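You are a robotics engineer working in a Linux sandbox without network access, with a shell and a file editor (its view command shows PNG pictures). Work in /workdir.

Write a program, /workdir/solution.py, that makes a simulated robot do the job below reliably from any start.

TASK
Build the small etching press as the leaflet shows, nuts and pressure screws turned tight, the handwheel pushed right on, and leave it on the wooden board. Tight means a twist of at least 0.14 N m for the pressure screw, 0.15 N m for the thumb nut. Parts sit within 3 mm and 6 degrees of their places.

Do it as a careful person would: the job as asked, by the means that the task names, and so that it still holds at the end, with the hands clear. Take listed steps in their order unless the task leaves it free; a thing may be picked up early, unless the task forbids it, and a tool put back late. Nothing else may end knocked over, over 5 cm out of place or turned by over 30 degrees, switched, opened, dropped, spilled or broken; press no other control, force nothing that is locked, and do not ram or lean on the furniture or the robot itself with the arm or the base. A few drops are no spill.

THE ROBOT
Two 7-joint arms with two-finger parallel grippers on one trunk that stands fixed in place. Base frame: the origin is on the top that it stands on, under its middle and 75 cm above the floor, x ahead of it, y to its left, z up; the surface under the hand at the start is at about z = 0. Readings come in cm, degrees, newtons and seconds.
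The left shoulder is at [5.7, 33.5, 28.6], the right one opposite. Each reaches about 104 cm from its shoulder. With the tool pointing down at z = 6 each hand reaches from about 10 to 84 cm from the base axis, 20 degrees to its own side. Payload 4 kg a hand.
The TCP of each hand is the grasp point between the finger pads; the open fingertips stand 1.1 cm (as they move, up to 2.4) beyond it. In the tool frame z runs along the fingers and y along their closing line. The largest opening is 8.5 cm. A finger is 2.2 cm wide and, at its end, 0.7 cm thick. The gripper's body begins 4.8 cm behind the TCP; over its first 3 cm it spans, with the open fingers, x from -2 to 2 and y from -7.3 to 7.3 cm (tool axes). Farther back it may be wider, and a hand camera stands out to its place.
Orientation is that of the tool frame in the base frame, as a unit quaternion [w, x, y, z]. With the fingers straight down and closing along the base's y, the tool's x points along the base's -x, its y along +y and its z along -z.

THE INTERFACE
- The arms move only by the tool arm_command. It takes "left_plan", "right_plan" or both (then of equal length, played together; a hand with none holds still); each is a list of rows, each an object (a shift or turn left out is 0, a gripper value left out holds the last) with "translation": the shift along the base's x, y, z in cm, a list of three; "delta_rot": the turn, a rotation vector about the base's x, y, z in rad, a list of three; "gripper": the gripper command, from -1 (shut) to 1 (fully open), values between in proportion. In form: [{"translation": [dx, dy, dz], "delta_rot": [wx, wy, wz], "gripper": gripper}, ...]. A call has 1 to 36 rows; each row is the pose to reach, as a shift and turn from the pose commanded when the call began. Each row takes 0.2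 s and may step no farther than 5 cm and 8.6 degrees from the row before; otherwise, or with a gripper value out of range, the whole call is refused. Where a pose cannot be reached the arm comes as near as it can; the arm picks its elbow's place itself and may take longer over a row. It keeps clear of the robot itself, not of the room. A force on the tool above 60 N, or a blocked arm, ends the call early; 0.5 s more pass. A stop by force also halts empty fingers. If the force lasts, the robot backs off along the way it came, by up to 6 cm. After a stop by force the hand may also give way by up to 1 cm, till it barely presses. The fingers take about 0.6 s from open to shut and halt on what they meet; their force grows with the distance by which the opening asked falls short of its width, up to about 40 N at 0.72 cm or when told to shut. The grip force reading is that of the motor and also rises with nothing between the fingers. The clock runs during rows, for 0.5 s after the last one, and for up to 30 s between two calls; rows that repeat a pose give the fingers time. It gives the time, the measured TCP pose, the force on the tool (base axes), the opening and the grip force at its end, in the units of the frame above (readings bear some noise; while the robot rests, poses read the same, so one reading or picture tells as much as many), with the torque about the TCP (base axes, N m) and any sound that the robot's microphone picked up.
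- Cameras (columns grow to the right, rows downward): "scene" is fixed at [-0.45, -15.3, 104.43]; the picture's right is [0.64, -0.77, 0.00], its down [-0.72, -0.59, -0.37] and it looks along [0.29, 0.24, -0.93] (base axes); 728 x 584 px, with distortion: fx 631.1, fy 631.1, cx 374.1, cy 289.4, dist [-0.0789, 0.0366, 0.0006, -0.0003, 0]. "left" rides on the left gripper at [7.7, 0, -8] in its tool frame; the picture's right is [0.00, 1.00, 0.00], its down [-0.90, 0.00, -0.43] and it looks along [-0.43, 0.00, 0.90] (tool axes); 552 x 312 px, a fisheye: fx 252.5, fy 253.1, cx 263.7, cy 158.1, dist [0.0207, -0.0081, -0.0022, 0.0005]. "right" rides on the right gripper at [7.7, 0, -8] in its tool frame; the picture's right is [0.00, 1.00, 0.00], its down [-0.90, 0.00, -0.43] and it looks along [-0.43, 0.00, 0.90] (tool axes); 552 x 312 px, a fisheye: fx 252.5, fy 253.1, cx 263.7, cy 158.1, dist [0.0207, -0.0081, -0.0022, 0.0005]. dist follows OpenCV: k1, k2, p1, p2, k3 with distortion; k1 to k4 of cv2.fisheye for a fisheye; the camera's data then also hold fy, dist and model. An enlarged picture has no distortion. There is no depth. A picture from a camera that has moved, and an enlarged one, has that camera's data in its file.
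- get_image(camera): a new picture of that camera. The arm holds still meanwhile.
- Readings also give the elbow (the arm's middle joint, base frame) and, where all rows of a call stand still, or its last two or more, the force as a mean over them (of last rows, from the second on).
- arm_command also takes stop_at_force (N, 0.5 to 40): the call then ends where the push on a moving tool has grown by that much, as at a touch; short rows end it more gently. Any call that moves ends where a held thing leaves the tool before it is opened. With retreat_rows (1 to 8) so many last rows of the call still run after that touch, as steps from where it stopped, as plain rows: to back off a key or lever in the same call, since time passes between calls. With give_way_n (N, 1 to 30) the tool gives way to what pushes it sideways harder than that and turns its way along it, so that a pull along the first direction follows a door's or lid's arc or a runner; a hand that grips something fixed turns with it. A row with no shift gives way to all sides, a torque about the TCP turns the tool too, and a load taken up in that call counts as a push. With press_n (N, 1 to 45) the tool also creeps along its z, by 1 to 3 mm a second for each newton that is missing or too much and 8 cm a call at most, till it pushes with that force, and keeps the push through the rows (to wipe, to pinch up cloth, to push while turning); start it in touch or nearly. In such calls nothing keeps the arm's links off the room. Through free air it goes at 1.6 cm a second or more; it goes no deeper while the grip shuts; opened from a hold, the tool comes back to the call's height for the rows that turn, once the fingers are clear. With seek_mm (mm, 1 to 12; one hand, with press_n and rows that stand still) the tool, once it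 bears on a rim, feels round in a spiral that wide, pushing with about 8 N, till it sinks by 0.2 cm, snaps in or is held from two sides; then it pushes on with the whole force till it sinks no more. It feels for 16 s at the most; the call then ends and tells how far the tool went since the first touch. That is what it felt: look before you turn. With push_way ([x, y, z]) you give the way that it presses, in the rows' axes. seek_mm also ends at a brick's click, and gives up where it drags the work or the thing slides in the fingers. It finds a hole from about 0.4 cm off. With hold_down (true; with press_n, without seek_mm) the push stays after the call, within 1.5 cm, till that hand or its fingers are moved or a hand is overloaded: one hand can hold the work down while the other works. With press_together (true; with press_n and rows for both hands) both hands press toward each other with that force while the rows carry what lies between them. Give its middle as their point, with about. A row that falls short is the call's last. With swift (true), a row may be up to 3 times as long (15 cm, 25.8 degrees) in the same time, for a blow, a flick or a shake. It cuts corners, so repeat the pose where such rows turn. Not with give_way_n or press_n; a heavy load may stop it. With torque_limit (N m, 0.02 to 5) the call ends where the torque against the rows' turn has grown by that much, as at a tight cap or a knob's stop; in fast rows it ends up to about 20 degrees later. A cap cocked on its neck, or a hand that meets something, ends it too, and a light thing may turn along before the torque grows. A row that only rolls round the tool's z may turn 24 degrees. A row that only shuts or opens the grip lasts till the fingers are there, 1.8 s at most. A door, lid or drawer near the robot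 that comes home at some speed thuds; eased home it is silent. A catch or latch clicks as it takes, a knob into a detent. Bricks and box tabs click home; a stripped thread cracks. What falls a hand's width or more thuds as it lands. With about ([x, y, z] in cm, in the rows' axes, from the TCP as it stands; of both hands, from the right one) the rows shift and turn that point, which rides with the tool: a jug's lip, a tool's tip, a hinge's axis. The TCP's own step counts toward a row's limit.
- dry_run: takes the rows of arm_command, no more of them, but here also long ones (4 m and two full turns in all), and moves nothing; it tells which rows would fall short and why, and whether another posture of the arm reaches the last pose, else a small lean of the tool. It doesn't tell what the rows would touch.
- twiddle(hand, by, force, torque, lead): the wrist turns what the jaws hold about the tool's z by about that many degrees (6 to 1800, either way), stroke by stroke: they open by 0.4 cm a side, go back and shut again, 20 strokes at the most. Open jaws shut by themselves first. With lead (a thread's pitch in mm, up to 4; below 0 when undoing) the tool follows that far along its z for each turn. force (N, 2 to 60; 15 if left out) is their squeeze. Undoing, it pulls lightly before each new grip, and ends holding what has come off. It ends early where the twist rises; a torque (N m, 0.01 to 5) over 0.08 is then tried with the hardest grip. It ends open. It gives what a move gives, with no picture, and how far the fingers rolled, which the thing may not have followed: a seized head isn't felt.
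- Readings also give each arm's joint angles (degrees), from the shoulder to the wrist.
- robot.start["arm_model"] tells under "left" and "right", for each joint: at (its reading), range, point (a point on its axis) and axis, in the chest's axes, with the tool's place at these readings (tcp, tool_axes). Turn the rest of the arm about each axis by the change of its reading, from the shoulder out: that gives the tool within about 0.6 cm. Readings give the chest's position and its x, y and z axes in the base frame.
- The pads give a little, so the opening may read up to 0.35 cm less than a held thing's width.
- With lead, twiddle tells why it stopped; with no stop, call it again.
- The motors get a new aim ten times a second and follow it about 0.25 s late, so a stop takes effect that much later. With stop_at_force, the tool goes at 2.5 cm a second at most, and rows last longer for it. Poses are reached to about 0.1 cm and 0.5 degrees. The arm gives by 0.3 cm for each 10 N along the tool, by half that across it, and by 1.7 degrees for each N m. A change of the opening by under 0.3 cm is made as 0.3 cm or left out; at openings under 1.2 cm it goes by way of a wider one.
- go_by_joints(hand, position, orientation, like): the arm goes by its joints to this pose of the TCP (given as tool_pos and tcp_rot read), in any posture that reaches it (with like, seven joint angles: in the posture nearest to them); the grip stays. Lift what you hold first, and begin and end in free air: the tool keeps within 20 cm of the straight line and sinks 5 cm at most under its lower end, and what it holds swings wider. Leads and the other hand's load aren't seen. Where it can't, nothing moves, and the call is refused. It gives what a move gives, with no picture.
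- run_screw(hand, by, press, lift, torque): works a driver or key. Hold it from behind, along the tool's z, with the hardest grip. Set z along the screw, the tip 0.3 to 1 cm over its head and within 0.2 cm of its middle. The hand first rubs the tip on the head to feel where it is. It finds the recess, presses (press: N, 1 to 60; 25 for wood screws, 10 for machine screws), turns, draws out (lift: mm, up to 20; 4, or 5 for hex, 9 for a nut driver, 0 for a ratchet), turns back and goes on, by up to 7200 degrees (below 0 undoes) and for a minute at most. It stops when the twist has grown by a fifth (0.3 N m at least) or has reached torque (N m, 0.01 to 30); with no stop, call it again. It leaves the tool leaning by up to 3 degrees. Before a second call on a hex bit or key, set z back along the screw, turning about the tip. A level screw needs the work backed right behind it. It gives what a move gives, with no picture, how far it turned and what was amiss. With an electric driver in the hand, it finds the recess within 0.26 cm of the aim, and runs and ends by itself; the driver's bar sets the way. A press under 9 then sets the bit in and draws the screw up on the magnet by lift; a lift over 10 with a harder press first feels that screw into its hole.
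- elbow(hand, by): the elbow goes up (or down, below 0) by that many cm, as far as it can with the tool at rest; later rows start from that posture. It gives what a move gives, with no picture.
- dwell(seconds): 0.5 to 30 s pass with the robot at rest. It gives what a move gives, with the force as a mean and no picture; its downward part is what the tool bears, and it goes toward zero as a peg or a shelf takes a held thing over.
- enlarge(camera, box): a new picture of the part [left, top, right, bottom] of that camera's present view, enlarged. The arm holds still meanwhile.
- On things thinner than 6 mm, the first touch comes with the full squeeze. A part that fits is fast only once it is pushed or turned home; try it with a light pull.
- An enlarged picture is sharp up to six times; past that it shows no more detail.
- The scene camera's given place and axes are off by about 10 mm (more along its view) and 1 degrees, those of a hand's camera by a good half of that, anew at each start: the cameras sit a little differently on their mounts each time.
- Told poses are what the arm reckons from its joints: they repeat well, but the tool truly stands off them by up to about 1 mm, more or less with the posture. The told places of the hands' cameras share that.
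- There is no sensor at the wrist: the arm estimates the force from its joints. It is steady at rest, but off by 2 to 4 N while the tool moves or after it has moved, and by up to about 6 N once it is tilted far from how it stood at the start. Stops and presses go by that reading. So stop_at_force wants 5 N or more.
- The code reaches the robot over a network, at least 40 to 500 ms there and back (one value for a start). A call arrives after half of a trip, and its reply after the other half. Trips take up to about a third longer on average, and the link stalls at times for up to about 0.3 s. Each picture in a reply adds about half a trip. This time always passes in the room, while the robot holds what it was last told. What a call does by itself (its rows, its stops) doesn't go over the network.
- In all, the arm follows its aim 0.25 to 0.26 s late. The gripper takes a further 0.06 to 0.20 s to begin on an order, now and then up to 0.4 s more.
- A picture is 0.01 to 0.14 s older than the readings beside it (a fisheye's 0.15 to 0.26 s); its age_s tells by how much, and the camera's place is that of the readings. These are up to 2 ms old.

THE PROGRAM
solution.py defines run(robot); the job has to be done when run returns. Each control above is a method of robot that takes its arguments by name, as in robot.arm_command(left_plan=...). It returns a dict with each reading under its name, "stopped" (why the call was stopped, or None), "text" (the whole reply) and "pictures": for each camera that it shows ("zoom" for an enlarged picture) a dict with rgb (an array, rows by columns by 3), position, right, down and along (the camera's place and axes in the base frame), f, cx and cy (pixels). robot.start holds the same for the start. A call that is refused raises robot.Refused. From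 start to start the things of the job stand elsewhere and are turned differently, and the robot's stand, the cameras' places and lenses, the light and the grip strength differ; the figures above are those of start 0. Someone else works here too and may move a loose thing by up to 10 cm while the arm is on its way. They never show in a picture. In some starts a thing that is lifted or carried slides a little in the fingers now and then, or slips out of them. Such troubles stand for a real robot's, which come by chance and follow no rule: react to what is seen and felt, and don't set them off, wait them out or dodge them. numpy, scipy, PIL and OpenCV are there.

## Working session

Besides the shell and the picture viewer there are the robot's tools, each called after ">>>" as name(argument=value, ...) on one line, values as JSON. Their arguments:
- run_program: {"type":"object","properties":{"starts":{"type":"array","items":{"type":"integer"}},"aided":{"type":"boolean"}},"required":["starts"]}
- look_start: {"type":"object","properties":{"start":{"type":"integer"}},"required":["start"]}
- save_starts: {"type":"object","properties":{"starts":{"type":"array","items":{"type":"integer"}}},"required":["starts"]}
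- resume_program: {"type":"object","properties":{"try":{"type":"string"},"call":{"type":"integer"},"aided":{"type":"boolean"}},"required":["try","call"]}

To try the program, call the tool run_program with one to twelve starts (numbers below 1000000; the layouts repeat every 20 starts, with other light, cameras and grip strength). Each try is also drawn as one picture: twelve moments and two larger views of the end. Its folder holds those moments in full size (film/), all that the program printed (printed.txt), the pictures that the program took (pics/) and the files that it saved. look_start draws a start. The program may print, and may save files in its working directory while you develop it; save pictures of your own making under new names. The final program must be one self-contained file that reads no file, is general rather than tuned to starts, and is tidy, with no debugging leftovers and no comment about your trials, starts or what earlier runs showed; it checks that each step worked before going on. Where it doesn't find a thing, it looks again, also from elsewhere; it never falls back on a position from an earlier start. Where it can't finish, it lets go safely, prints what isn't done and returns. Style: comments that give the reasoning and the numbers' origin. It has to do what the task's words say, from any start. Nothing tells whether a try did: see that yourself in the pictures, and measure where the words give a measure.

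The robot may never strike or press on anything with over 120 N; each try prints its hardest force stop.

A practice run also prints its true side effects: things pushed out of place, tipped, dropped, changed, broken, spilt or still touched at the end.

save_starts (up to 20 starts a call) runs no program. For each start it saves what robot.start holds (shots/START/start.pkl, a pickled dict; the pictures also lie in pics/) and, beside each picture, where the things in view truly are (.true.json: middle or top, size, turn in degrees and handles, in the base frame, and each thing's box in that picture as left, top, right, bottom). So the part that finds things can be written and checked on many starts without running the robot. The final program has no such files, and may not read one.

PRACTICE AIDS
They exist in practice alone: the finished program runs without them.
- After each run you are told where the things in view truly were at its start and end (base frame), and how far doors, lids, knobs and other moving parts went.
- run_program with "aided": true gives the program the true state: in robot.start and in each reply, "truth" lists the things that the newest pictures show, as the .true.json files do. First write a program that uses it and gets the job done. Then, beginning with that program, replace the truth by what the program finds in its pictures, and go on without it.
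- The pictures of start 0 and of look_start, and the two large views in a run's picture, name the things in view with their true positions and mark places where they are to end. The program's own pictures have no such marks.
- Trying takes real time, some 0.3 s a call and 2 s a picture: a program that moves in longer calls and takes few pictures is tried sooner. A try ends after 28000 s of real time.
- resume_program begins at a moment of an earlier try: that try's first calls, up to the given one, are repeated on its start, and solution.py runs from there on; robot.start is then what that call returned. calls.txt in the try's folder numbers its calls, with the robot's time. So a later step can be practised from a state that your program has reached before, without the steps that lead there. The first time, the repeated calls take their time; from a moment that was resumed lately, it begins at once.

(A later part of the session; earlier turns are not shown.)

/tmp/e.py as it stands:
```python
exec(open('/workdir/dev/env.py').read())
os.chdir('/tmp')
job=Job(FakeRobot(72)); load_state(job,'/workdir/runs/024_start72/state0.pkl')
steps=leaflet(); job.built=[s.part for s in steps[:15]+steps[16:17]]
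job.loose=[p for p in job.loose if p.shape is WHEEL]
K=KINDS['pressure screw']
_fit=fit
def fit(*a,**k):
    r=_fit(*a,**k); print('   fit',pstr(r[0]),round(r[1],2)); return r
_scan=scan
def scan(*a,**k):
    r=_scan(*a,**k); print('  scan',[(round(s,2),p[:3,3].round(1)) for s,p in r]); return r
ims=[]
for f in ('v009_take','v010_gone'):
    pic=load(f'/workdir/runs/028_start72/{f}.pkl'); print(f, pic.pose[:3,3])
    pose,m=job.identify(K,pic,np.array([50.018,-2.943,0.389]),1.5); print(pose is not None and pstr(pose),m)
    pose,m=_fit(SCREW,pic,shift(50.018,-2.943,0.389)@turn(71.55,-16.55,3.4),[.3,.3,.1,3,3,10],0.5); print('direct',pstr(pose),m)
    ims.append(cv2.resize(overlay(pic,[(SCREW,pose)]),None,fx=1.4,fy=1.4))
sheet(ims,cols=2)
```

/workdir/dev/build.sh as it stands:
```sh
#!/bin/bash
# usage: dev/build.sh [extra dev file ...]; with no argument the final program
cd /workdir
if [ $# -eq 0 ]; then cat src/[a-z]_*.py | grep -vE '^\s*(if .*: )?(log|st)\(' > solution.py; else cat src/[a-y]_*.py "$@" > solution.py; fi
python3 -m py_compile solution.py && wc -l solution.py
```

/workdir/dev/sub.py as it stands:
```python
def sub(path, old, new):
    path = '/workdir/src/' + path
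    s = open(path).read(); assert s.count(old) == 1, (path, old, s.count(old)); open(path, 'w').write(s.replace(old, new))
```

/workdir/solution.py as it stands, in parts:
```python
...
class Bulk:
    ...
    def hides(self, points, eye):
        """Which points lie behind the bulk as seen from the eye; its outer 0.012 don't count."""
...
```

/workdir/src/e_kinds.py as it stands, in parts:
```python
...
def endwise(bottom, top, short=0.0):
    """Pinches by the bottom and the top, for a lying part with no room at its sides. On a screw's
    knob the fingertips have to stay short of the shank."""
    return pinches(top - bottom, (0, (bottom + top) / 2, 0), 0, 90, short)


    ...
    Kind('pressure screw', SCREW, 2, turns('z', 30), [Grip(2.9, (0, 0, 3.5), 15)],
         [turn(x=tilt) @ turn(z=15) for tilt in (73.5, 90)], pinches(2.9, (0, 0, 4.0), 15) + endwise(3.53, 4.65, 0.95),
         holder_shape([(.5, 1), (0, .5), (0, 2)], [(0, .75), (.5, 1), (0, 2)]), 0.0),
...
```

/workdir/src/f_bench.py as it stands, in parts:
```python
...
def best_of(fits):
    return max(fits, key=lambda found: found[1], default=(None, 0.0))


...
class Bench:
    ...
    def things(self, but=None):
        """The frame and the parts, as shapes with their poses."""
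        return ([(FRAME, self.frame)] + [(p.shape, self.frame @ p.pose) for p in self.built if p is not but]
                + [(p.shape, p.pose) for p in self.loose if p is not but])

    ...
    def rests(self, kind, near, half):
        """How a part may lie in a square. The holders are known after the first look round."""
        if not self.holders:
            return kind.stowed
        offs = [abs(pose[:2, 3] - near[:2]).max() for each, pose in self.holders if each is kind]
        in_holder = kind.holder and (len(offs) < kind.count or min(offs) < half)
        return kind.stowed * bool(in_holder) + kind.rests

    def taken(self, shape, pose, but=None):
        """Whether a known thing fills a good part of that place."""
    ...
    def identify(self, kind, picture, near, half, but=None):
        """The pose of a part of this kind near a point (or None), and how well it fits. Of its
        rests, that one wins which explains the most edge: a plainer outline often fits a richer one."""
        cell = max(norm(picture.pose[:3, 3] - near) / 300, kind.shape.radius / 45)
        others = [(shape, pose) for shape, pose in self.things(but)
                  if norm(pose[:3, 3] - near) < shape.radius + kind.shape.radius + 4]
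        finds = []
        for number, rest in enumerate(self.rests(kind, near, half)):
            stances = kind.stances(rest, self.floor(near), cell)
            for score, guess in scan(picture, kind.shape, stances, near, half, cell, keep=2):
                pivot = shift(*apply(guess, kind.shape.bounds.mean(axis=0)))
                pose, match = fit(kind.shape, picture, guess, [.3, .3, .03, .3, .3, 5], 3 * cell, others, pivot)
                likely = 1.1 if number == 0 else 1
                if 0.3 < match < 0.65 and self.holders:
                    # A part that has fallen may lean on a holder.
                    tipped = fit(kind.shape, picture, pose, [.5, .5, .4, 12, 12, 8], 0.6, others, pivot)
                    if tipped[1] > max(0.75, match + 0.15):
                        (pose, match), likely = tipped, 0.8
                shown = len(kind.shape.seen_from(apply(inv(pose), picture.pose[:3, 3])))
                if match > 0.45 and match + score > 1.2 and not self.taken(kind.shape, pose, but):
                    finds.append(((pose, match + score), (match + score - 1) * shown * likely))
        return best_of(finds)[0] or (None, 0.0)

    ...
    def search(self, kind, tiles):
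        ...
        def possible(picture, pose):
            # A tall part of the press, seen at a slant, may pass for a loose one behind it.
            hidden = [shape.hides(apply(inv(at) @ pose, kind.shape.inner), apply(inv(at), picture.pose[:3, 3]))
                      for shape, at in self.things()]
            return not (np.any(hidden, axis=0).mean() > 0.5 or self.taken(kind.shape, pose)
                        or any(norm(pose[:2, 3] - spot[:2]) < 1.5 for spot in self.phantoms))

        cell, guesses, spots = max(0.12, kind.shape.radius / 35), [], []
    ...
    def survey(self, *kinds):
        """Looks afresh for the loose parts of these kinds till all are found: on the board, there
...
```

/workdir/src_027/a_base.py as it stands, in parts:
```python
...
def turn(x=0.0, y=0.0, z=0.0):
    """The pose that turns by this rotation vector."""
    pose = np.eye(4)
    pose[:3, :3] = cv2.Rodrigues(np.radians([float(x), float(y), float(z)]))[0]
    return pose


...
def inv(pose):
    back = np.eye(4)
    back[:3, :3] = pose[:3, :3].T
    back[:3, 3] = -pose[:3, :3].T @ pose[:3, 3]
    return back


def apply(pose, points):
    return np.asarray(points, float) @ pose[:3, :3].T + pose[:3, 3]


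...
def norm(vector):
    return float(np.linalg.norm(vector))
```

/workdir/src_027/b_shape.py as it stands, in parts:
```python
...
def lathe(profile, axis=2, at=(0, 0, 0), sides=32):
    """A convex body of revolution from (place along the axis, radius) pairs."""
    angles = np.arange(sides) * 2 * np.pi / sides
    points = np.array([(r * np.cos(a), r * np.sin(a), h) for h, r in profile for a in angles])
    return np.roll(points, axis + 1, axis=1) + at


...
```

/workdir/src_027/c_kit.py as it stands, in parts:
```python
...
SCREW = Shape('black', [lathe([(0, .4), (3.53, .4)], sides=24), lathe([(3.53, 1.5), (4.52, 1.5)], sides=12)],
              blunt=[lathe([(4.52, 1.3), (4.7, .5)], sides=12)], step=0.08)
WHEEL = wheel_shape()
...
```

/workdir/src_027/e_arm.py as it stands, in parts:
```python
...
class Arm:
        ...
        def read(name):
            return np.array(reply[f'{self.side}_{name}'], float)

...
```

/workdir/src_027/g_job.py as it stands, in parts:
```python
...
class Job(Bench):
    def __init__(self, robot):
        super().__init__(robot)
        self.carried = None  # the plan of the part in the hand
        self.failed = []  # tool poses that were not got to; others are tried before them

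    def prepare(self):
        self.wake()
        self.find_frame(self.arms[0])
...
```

View /tmp/a.png

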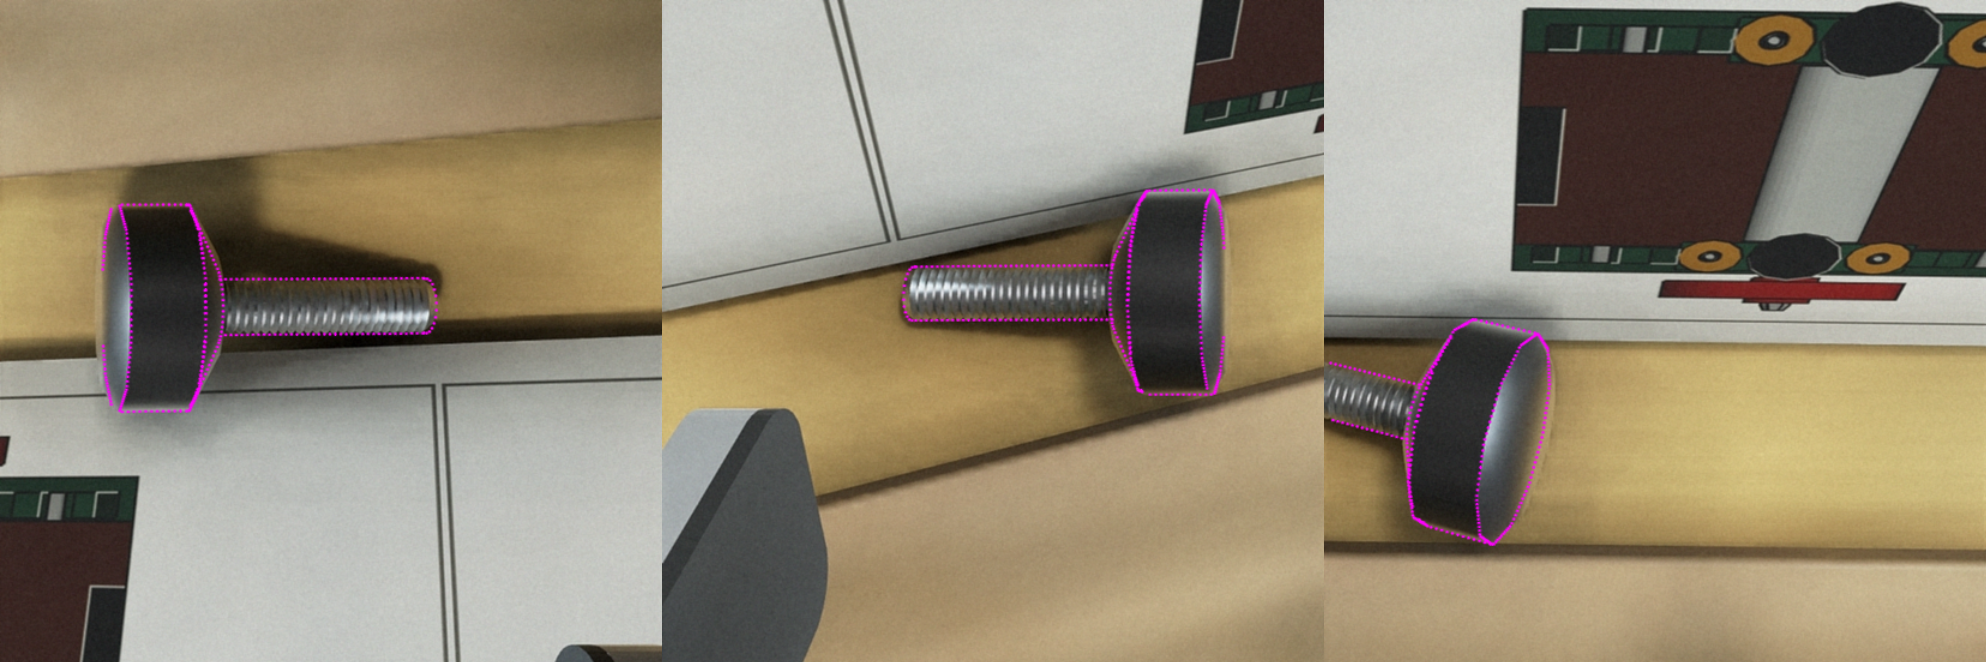

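```bash
cd /workdir && python3 - <<'EOF'
exec(open('dev/sub.py').read())
sub('c_kit.py', '''              blunt=[lathe([(4.52, 1.3), (4.7, .5)], sides=12)], step=0.08)''',
 '''              blunt=[lathe([(3.05, .55), (3.53, 1.4), (4.52, 1.3), (4.7, .5)], sides=12)], step=0.08)''')
sub('e_kinds.py', "endwise(3.53, 4.65, 0.95)", "endwise(3.12, 4.65, 0.95)")
sub('f_bench.py', '''                if 0.3 < match < 0.65 and self.holders:
                    # A part that has fallen may lean on a holder.
''', '''                if 0.3 < match < 0.8 and self.holders:
                    # A shadow's edge may have drawn the guess round.
                    pose, match = best_of([(pose, match), fitted(-10), fitted(10)])
                if 0.3 < match < 0.65 and self.holders:
                    # A part that has fallen may lean on a holder.
''')
sub('f_bench.py', '''                pose, match = fit(kind.shape, picture, guess, [.3, .3, .03, .3, .3, 5], 3 * cell, others, pivot)
                likely = 1.1 if number == 0 else 1
''', '''                pose, match = fitted(0)
                likely = 1.1 if number == 0 else 1
''')
sub('f_bench.py', '''        finds = []
        for number, rest in enumerate(self.rests(kind, near, half)):
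''', '''
        def fitted(yaw):
            turned = pivot @ turn(z=yaw) @ inv(pivot) @ guess
            return fit(kind.shape, picture, turned, [.3, .3, .03, .3, .3, 5], 3 * cell, others, pivot)

        finds = []
        for number, rest in enumerate(self.rests(kind, near, half)):
''')
sub('f_bench.py', '''            return not (np.any(hidden, axis=0).mean() > 0.5 or self.taken(kind.shape, pose)
                        or any(norm(pose[:2, 3] - spot[:2]) < 1.5 for spot in self.phantoms))
''', '''            # So may the robot's trunk and the feet of its arms.
            posts = [np.zeros(3)] + [arm.shoulder for arm in self.arms]
            return not (np.any(hidden, axis=0).mean() > 0.5 or self.taken(kind.shape, pose)
                        or any(norm(pose[:2, 3] - post[:2]) < 9.5 for post in posts)
                        or any(norm(pose[:2, 3] - spot[:2]) < 1.5 for spot in self.phantoms))
''')
sub('g_job.py', '''            self.failed = []
            self.survey(step.kind)
            return False
''', '''            # What no hand can get at may be no part at all, and a find that was given up may be one.
            self.phantoms = [part.pose[:3, 3] for part in self.loose if part.kind is step.kind and not self.failed]
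            self.failed = []
            self.survey(step.kind)
            return False
''')
EOF
sed -i 's/^    pose,m=_fit(SCREW.*$//; s/^    ims.append.*$//; s/^sheet.*$//' /tmp/e.py; python3 /tmp/e.py
python3 - <<'EOF'
exec(open('/workdir/dev/env.py').read())
for t in (70,71,72,73,73.5,74,75):
    p=turn(x=t)@turn(z=15); C=apply(p,SCREW.corners); z=apply(inv(p),C)[:,2]
    print(t, C[z<0.1,2].min()-C[z>3,2].min())
EOF
```

```text
v009_take [42.338 -2.883 18.04 ]
  scan [(1.12, array([50. , -2.9,  0.4])), (0.64, array([50.4, -1.9,  0.4]))]
   fit [49.889 -2.921  0.38 ] [ 71.62 -15.96   4.22] 0.76
   fit [49.89  -2.922  0.379] [ 71.58 -15.98   4.18] 0.78
   fit [49.888 -2.92   0.38 ] [ 71.62 -15.97   4.24] 0.76
   fit [50.646 -1.842  0.387] [ 71.08 -18.69   0.48] 0.24
  scan [(0.92, array([49.5, -2.6,  1.4])), (0.85, array([50.1, -2.8,  1.4]))]
   fit [49.403 -2.687  1.451] [ 89.07 -13.54  10.01] 0.45
   fit [49.485 -2.688  1.443] [ 88.88 -14.31   9.2 ] 0.43
   fit [49.404 -2.685  1.449] [ 89.07 -13.52  10.03] 0.46
   fit [49.59  -2.768  1.017] [ 87.41 -13.95  10.27] 0.52
   fit [50.204 -2.851  1.453] [ 87.33 -21.9    1.46] 0.31
   fit [50.436 -2.882  1.447] [ 86.49 -24.94  -1.71] 0.31
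   fit [49.628 -2.686  1.438] [ 88.73 -15.27   8.22] 0.35
   fit [49.597 -2.765  1.018] [ 87.78 -20.9   17.22] 0.53
[49.89  -2.922  0.379] [ 71.58 -15.98   4.18] 1.8919570446014404
v010_gone [51.42  -3.532 20.26 ]
  scan [(1.02, array([50. , -2.9,  0.4])), (0.54, array([48.4, -4.3,  0.4]))]
   fit [49.915 -2.918  0.385] [ 71.51 -16.44   3.54] 0.72
   fit [50.345 -3.07   0.385] [ 70.56 -20.37  -1.9 ] 0.43
   fit [49.914 -2.918  0.385] [ 71.51 -16.44   3.55] 0.72
   fit [47.783 -4.429  0.388] [ -11.81  -99.79 -133.1 ] 0.33
   fit [47.735 -4.376  0.388] [ -16.43 -101.18 -136.54] 0.35
   fit [48.919 -4.112  0.388] [   8.3   -91.73 -115.75] 0.12
   fit [47.785 -4.766  0.624] [ -15.03 -112.96 -126.96] 0.39
  scan [(0.84, array([50.1, -2.7,  1.4])), (0.5, array([48.4, -4.3,  1.4]))]
   fit [50.057 -2.777  1.438] [ 87.44 -21.18   2.08] 0.43
   fit [50.536 -2.792  1.446] [ 86.07 -26.3   -3.13] 0.35
   fit [49.952 -2.702  1.452] [ 87.83 -19.55   3.88] 0.46
   fit [49.985 -2.839  0.857] [ 84.65 -28.88  10.21] 0.55
   fit [47.981 -4.376  1.449] [ -11.04 -117.98 -116.8 ] 0.17
[49.915 -2.918  0.385] [ 71.51 -16.44   3.54] 1.7416234612464905
70 -0.2216980974684213
71 -0.1575117983623406
72 -0.09327751963662756
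73 -0.02901482767483371
73.5 0.0031210562451127744
74 0.0352567024845431
75 0.09951749311080371
```

```bash
cd /workdir && python3 - <<'EOF'
exec(open('dev/sub.py').read())
sub('f_bench.py', '''                if 0.3 < match < 0.8 and self.holders:
                    # A shadow's edge may have drawn the guess round.
                    pose, match = best_of([(pose, match), fitted(-10), fitted(10)])
''', '')
sub('f_bench.py', '''                pose, match = fitted(0)
''','''                pose, match = fit(kind.shape, picture, guess, [.3, .3, .03, .3, .3, 5], 3 * cell, others, pivot)
''')
sub('f_bench.py', '''
        def fitted(yaw):
            turned = pivot @ turn(z=yaw) @ inv(pivot) @ guess
            return fit(kind.shape, picture, turned, [.3, .3, .03, .3, .3, 5], 3 * cell, others, pivot)

''', '')
EOF
sed -n '/def identify/,/def missing/p' src/f_bench.py; sed -n '/def search/,/def survey/p' src/f_bench.py; dev/build.sh dev/log.py dev/x_15.py
```

```text
    def identify(self, kind, picture, near, half, but=None):
        """The pose of a part of this kind near a point (or None), and how well it fits. Of its
        rests, that one wins which explains the most edge: a plainer outline often fits a richer one."""
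        cell = max(norm(picture.pose[:3, 3] - near) / 300, kind.shape.radius / 45)
        others = [(shape, pose) for shape, pose in self.things(but)
                  if norm(pose[:3, 3] - near) < shape.radius + kind.shape.radius + 4]
        finds = []
        for number, rest in enumerate(self.rests(kind, near, half)):
            stances = kind.stances(rest, self.floor(near), cell)
            for score, guess in scan(picture, kind.shape, stances, near, half, cell, keep=2):
                pivot = shift(*apply(guess, kind.shape.bounds.mean(axis=0)))
                pose, match = fit(kind.shape, picture, guess, [.3, .3, .03, .3, .3, 5], 3 * cell, others, pivot)
                likely = 1.1 if number == 0 else 1
                if 0.3 < match < 0.65 and self.holders:
                    # A part that has fallen may lean on a holder.
                    tipped = fit(kind.shape, picture, pose, [.5, .5, .4, 12, 12, 8], 0.6, others, pivot)
                    if tipped[1] > max(0.75, match + 0.15):
                        (pose, match), likely = tipped, 0.8
                shown = len(kind.shape.seen_from(apply(inv(pose), picture.pose[:3, 3])))
                if match > 0.45 and match + score > 1.2 and not self.taken(kind.shape, pose, but):
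                    finds.append(((pose, match + score), (match + score - 1) * shown * likely))
        return best_of(finds)[0] or (None, 0.0)

    def missing(self, kind):
    def search(self, kind, tiles):
        """Adds what is missing of this kind to the loose parts, as far as the tiles show it."""
        def possible(picture, pose):
            # A tall part of the press, seen at a slant, may pass for a loose one behind it.
            hidden = [shape.hides(apply(inv(at) @ pose, kind.shape.inner), apply(inv(at), picture.pose[:3, 3]))
                      for shape, at in self.things()]
            # So may the robot's trunk and the feet of its arms.
            posts = [np.zeros(3)] + [arm.shoulder for arm in self.arms]
            return not (np.any(hidden, axis=0).mean() > 0.5 or self.taken(kind.shape, pose)
                        or any(norm(pose[:2, 3] - post[:2]) < 9.5 for post in posts)
                        or any(norm(pose[:2, 3] - spot[:2]) < 1.5 for spot in self.phantoms))

        cell, guesses, spots = max(0.12, kind.shape.radius / 35), [], []
        for picture, tile in tiles:
            for level, rest in itertools.product({self.level(tile), self.floor(tile)}, self.rests(kind, tile, 6)):
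                guesses += [(score, pose[:3, 3], picture) for score, pose
                            in scan(picture, kind.shape, kind.stances(rest, level, cell), tile, 6, cell)
                            if score > 0.55 and possible(picture, pose)]
        for _, near, picture in sorted(guesses, key=lambda guess: -guess[0]):
            if not any(other is picture and norm(near - spot) < 2 for other, spot in spots):
                spots.append((picture, near))
        finds = [(*self.identify(kind, picture, near, 2), picture)
                 for picture, near in spots[:3 * self.missing(kind) + 6]]
        for pose, merit, picture in sorted(finds, key=lambda found: -found[1]):
            if self.missing(kind) and merit and possible(picture, pose):
                self.loose.append(Part(kind, pose))
        log('search', kind.name, self.missing(kind), *[p.pose for p in self.loose if p.kind is kind])

    def survey(self, *kinds):
1871 solution.py
```

>>> resume_program(try="022_start72", call=756, aided=true)

```text
start 72: the program ran to its end; ended at 2640 s after 129 calls; force stops 0; side effects: none; picture: runs/029_start72/film.png
truly, at the start (base frame, cm): small press frame middle [31.8, 1.1, 5.8], turned -90.0 degrees; wooden board top [32.8, 1.1, 0.0], turned -90.0 degrees; bearing block middle [22.8, 15.6, 1.7], turned -90.0 degrees; bearing block middle [22.8, -13.4, 1.7], turned 90.0 degrees; guide roller middle [26.8, 30.1, 2.4], turned -90.0 degrees; bearing block middle [29.8, 15.6, 1.7], turned -90.0 degrees; bearing block middle [29.8, -13.4, 1.7], turned 90.0 degrees; guide roller middle [26.8, 35.1, 2.4], turned -90.0 degrees; lower roller middle [26.8, 23.1, 3.0], turned -90.0 degrees; upper roller middle [27.6, -20.9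, 3.4], turned -90.0 degrees; press bed middle [41.3, 24.6, 3.2], turned -90.0 degrees; handwheel middle [23.8, -30.9, 4.9], turned -90.0 degrees; press bridge middle [45.0, -17.3, 2.0], turned -90.0 degrees; press bridge middle [45.0, -28.5, 2.0], turned -90.0 degrees; pressure screw middle [31.8, -27.9, 3.3], turned -90.0 degrees; thumb nut middle [40.0, -14.4, 1.6], turned -90.0 degrees
truly, at the end (base frame, cm): small press frame middle [31.8, 1.1, 5.8], turned -90.0 degrees; wooden board top [32.8, 1.1, 0.0], turned -90.0 degrees; bearing block middle [26.3, 1.1, 7.7], turned 90.0 degrees; guide roller middle [31.8, -5.2, 4.1], turned -90.0 degrees; bearing block middle [26.3, 1.1, 3.1], turned -90.0 degrees; bearing block middle [37.4, 1.1, 7.7], turned 90.0 degrees; guide roller middle [31.9, 7.2, 4.1], turned -90.0 degrees; lower roller middle [31.9, 1.1, 3.5], turned -90.0 degrees; upper roller middle [30.7, 1.1, 7.3], turned -90.0 degrees; press bed middle [31.8, 1.0, 6.0], turned -90.0 degrees; handwheel middle [23.8, -30.9, 4.9], turned -90.0 degrees; press bridge middle [37.4, 1.0, 9.1], turned -90.0 degrees; press bridge middle [26.4, 1.1, 9.1], turned -91.0 degrees; pressure screw middle [37.4, 1.0, 10.9], turned -180.0 degrees; thumb nut middle [37.3, -1.6, 10.1], turned -95.0 degrees; thumb nut middle [26.3, -1.6, 10.6], turned 16.0 degrees
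```

```bash
cd /workdir && grep -v "survey ->\|joints \|frame \[" runs/029_start72/log.txt | cut -c1-200 | sed -n 5,80p
```

```text
[39|2271s] search pressure screw 0 [49.831 -2.863  0.38 ] [ 71.65 -16.19   3.93]
[39|2271s] plan pressure screw 5.236 right [47.815 -5.527  3.974] [-42.33  28.24 166.69] 0.000 DETOUR [43.779 -9.788  1.287] [ 62.14 -47.68  63.86]
[42|2306s] take [49.911 -2.971  0.397] [ 71.6  -16.55   3.48] -> v009_take
[47|2313s] shut right [47.91 -5.58  4.01] [-41.59  28.54 166.2 ] F [ 1.  -2.3  3.4] M [0.24, 0.12, 0.18] w 1.610 29.000
[52|2320s] held [43.866 -9.706  3.321] [ 61.36 -48.45  64.9 ] 0.672 slid [ 0.09  -0.043 -0.072] [-0.58  1.37  0.56] -> v010_held
[55|2325s] off [-0.004  0.002  0.018] [0.297 0.342 0.392]
[56|2326s] in 0.10 right [ 43.69 -12.69   5.3 ] [  -1.98  -24.64 -178.06] F [ 0.8 -0.5  1.6] M [-0.07, 0.08, 0.11] w 1.610 28.500
[59|2331s] plan pressure screw 8.562 left [ 43.779 -14.085   4.347] [ 10.6  -10.6   89.55] 0.000 DETOUR [ 31.83  -27.898   0.896] [-0.01  0.01  3.95]
[66|2351s] take [43.702 -9.689  1.294] [73.04 -6.88 16.54] -> v011_take
[70|2358s] shut left [ 44.09 -13.94   4.43] [10.57 -9.79 93.81] F [ 1.2 -0.3 -0.9] M [0.38, 0.22, 0.01] w 2.880 28.800
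[76|2369s] held [ 31.874 -27.942   4.413] [ 0.05  0.39 93.73] 0.784 slid [0.032 0.003 0.046] [-0.09  0.23 -0.1 ] -> v012_held
[81|2376s] off [ 0.063 -0.043 -0.047] [-0.357 -0.008  0.005]
   <82 arm_command> stopped in row 5 (left hand): the force on the tool changed by as much as was asked; the commanded pose now lies on the row's line, as far along as the tool got
[82|2377s] in 1.75 left [ 31.35 -26.28   7.64] [-56.2   39.87  97.73] F [1.5 1.3 2. ] M [0.42, 0.21, -0.32] w 2.880 28.500
   <83 arm_command> the left tool went since the first touch: [0.0, 0.06, -1.8] | stopped in row 3 (left hand): it sank and bears again, or is held from two sides; the commanded pose is now the measur
[84|2382s] sought -0.03 left [ 31.35 -26.22   5.84] [-56.74  40.41  97.43] F [2.4 0.1 1.9] M [0.4, 0.31, -0.46] w 2.880 29.000
[87|2387s] plan pressure screw 0.032 left [ 31.831 -27.897   6.775] [  0.01   0.02 108.95] 0.750
[91|2394s] take [ 31.82  -27.895   0.922] [0.09 0.   4.  ] -> v013_take
[95|2401s] shut left [ 31.81 -27.89   6.86] [  0.13  -0.27 109.12] F [1.7 0.  0. ] M [0.22, 0.35, 0.07] w 2.880 28.500
[100|2408s] held [37.305  1.105 10.677] [ 0.66 -0.65 89.77] 0.801 slid [0.009 0.017 0.375] [ 0.21 -0.81  0.02] -> v014_held
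[102|2408s] bridge [37.335  1.083  9.101] [-0.01 -0.    0.1 ] 0.921 [ 5.526 -0.027  8.199] [-0.02  0.    0.29] -> v015_bridge
[107|2416s] off [0.021 0.04  0.026] [-0.003  0.225  0.086]
   <108 arm_command> stopped in row 5 (left hand): the force on the tool changed by as much as was asked; the commanded pose now lies on the row's line, as far along as the tool got
[108|2418s] in 0.75 left [37.36  1.12 15.6 ] [ -0.4    0.93 105.2 ] F [ 1.6  0.6 -0.2] M [0.13, 0.2, -0.03] w 2.880 28.900
   <109 twiddle> fingers rolled: 705.0 | strokes: 5
[110|2470s] measure [37.355  1.091  9.122] [ 0.17  0.2  14.51] 0.850 [ 5.545 -0.019  8.22 ] [ 0.16  0.21 14.71] -> v016_measure
[110|2470s] turned 705 705.0 False 0.52 14.7 left [37.41  1.09 15.47] [ -1.44   0.24 -60.1 ] F [ 2.4  0.4 -1.4] M [0.22, 0.47, 0.16] w 4.400 0.000
   <112 twiddle> fingers rolled: 705.0 | strokes: 5
[113|2535s] measure [37.382  1.072  8.857] [-0.03 -0.04 29.7 ] 0.864 [ 5.572 -0.038  7.955] [-0.04 -0.03 29.89] -> v017_measure
[113|2535s] turned 705 705.0 False 0.25 -0.1 left [37.44  1.03 14.87] [ -0.71  -0.12 -45.03] F [ 1.5  0.7 -1. ] M [0.16, 0.39, -0.06] w 4.400 0.000
   <115 twiddle> fingers rolled: 675.0 | strokes: 5
[116|2599s] measure [37.37   1.092  8.645] [ 0.13 -0.05 14.67] 0.964 [ 5.56  -0.018  7.742] [ 0.12 -0.05 14.86] -> v018_measure
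[116|2599s] turned 675 675.0 False 0.04 14.9 left [37.42  1.07 14.7 ] [ 0.   -0.46 -0.46] F [0.9 0.6 0.2] M [0.04, 0.09, 0.0] w 4.400 0.100
   <118 twiddle> fingers rolled: 75.0 | strokes: 2
[119|2608s] measure [37.369  1.098  8.556] [0.28 0.15 0.85] 0.915 [ 5.559 -0.012  7.654] [0.27 0.16 1.05] -> v019_measure
[119|2608s] turned 75 75.0 False 0.00 1.0 left [37.38  1.04 14.43] [  0.     0.   -75.46] F [2.  0.9 0. ] M [0.09, 0.29, -0.01] w 4.400 0.100
   <121 twiddle> fingers rolled: 12.0 | strokes: 2 | stopped: the twist at the wrist rose to the torque asked for
[122|2632s] measure [37.377  1.08   8.601] [-0.01  0.02 29.82] 0.897 [ 5.567 -0.031  7.699] [-0.02  0.03 30.01] -> v020_measure
[122|2632s] turned 75 12.0 True 0.00 0.0 left [37.37  1.06 14.51] [  0.34  -0.11 -15.17] F [ 2.2  0.9 -0.3] M [0.1, 0.39, 0.05] w 4.400 0.000
[128|2638s] measure [37.345  1.085  8.616] [-0.02  0.01 29.85] 0.934 [ 5.55  -0.058  7.72 ] [-0.03  0.02 30.01] -> v021_measure
   TRUTH wooden board [32.8, 1.1, 0.0] -90.0 None
   TRUTH bearing block [26.3, 1.1, 7.7] 90.0 178
   TRUTH guide roller [31.8, -5.2, 4.1] -90.0 90
   TRUTH bearing block [26.3, 1.1, 3.1] -90.0 0
   TRUTH bearing block [37.4, 1.1, 7.7] 90.0 178
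   TRUTH guide roller [31.9, 7.2, 4.1] -90.0 90
   TRUTH lower roller [31.9, 1.1, 3.5] -90.0 90
   TRUTH upper roller [30.7, 1.1, 7.3] -90.0 90
   TRUTH press bed [31.8, 1.0, 6.0] -90.0 0
   TRUTH handwheel [23.8, -30.9, 4.9] -90.0 90
   TRUTH press bridge [37.4, 1.0, 9.1] -90.0 0
   TRUTH press bridge [26.4, 1.1, 9.1] -91.0 0
   TRUTH pressure screw [37.4, 1.0, 10.9] -180.0 0
   TRUTH thumb nut [37.3, -1.6, 10.1] -95.0 0
   TRUTH thumb nut [26.3, -1.6, 10.6] 16.0 0
```

```bash
cd /workdir && python3 - <<'EOF'
exec(open('dev/sub.py').read())
sub('f_bench.py', '''            # A tall part of the press, seen at a slant, may pass for a loose one behind it.
            hidden = [shape.hides(apply(inv(at) @ pose, kind.shape.inner), apply(inv(at), picture.pose[:3, 3]))
                      for shape, at in self.things()]
            # So may the robot's trunk and the feet of its arms.
''', '''            # Seen at a slant, a tall part of the press may pass for a loose one behind it. The dark
            # trunk and the arms' feet may pass for one too.
            hidden = [shape.hides(apply(inv(at) @ pose, kind.shape.inner), apply(inv(at), picture.pose[:3, 3]))
                      for shape, at in self.things()]
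''')
EOF
rm -rf src_030; cp -r src src_030; dev/build.sh; awk 'length>120{print FNR": "length}' solution.py; grep -nE "\blog\(|\bst\(|save_state|open\(|pickle|truth" solution.py | grep -v "np.log"; python3 -m pyflakes solution.py 2>&1 | head; python3 - <<'EOF'
import ast,builtins,re
src=open('/workdir/solution.py').read(); t=ast.parse(src)
defs=[n.name for n in ast.walk(t) if isinstance(n,(ast.FunctionDef,ast.ClassDef))]
print('unused:',[d for d in defs if len(re.findall(r'\b'+d+r'\b',src))<2])
names={n.id for n in ast.walk(t) if isinstance(n,ast.Name) and isinstance(n.ctx,ast.Load)}
stored={n.id for n in ast.walk(t) if isinstance(n,ast.Name) and isinstance(n.ctx,ast.Store)}|set(defs)|{a.arg for n in ast.walk(t) if isinstance(n,ast.arguments) for a in n.args+n.kwonlyargs+[x for x in (n.vararg,n.kwarg) if x]}|{a.asname or a.name for n in ast.walk(t) if isinstance(n,(ast.Import,ast.ImportFrom)) for a in n.names}|{n.name for n in ast.walk(t) if isinstance(n,ast.ExceptHandler)}
print('undefined:',names-stored-set(dir(builtins)))
EOF
grep -nE "#" solution.py | grep -iE "start|trial|try|run|earlier" 
```

```text
1743 solution.py
python3.13: No module named pyflakes
unused: ['run']
undefined: set()
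994:            # trunk and the arms' feet may pass for one too.
1039:        # The robot keeps a hand 7 cm from an arm's foot and 9.5 from its shoulder and the trunk.
```

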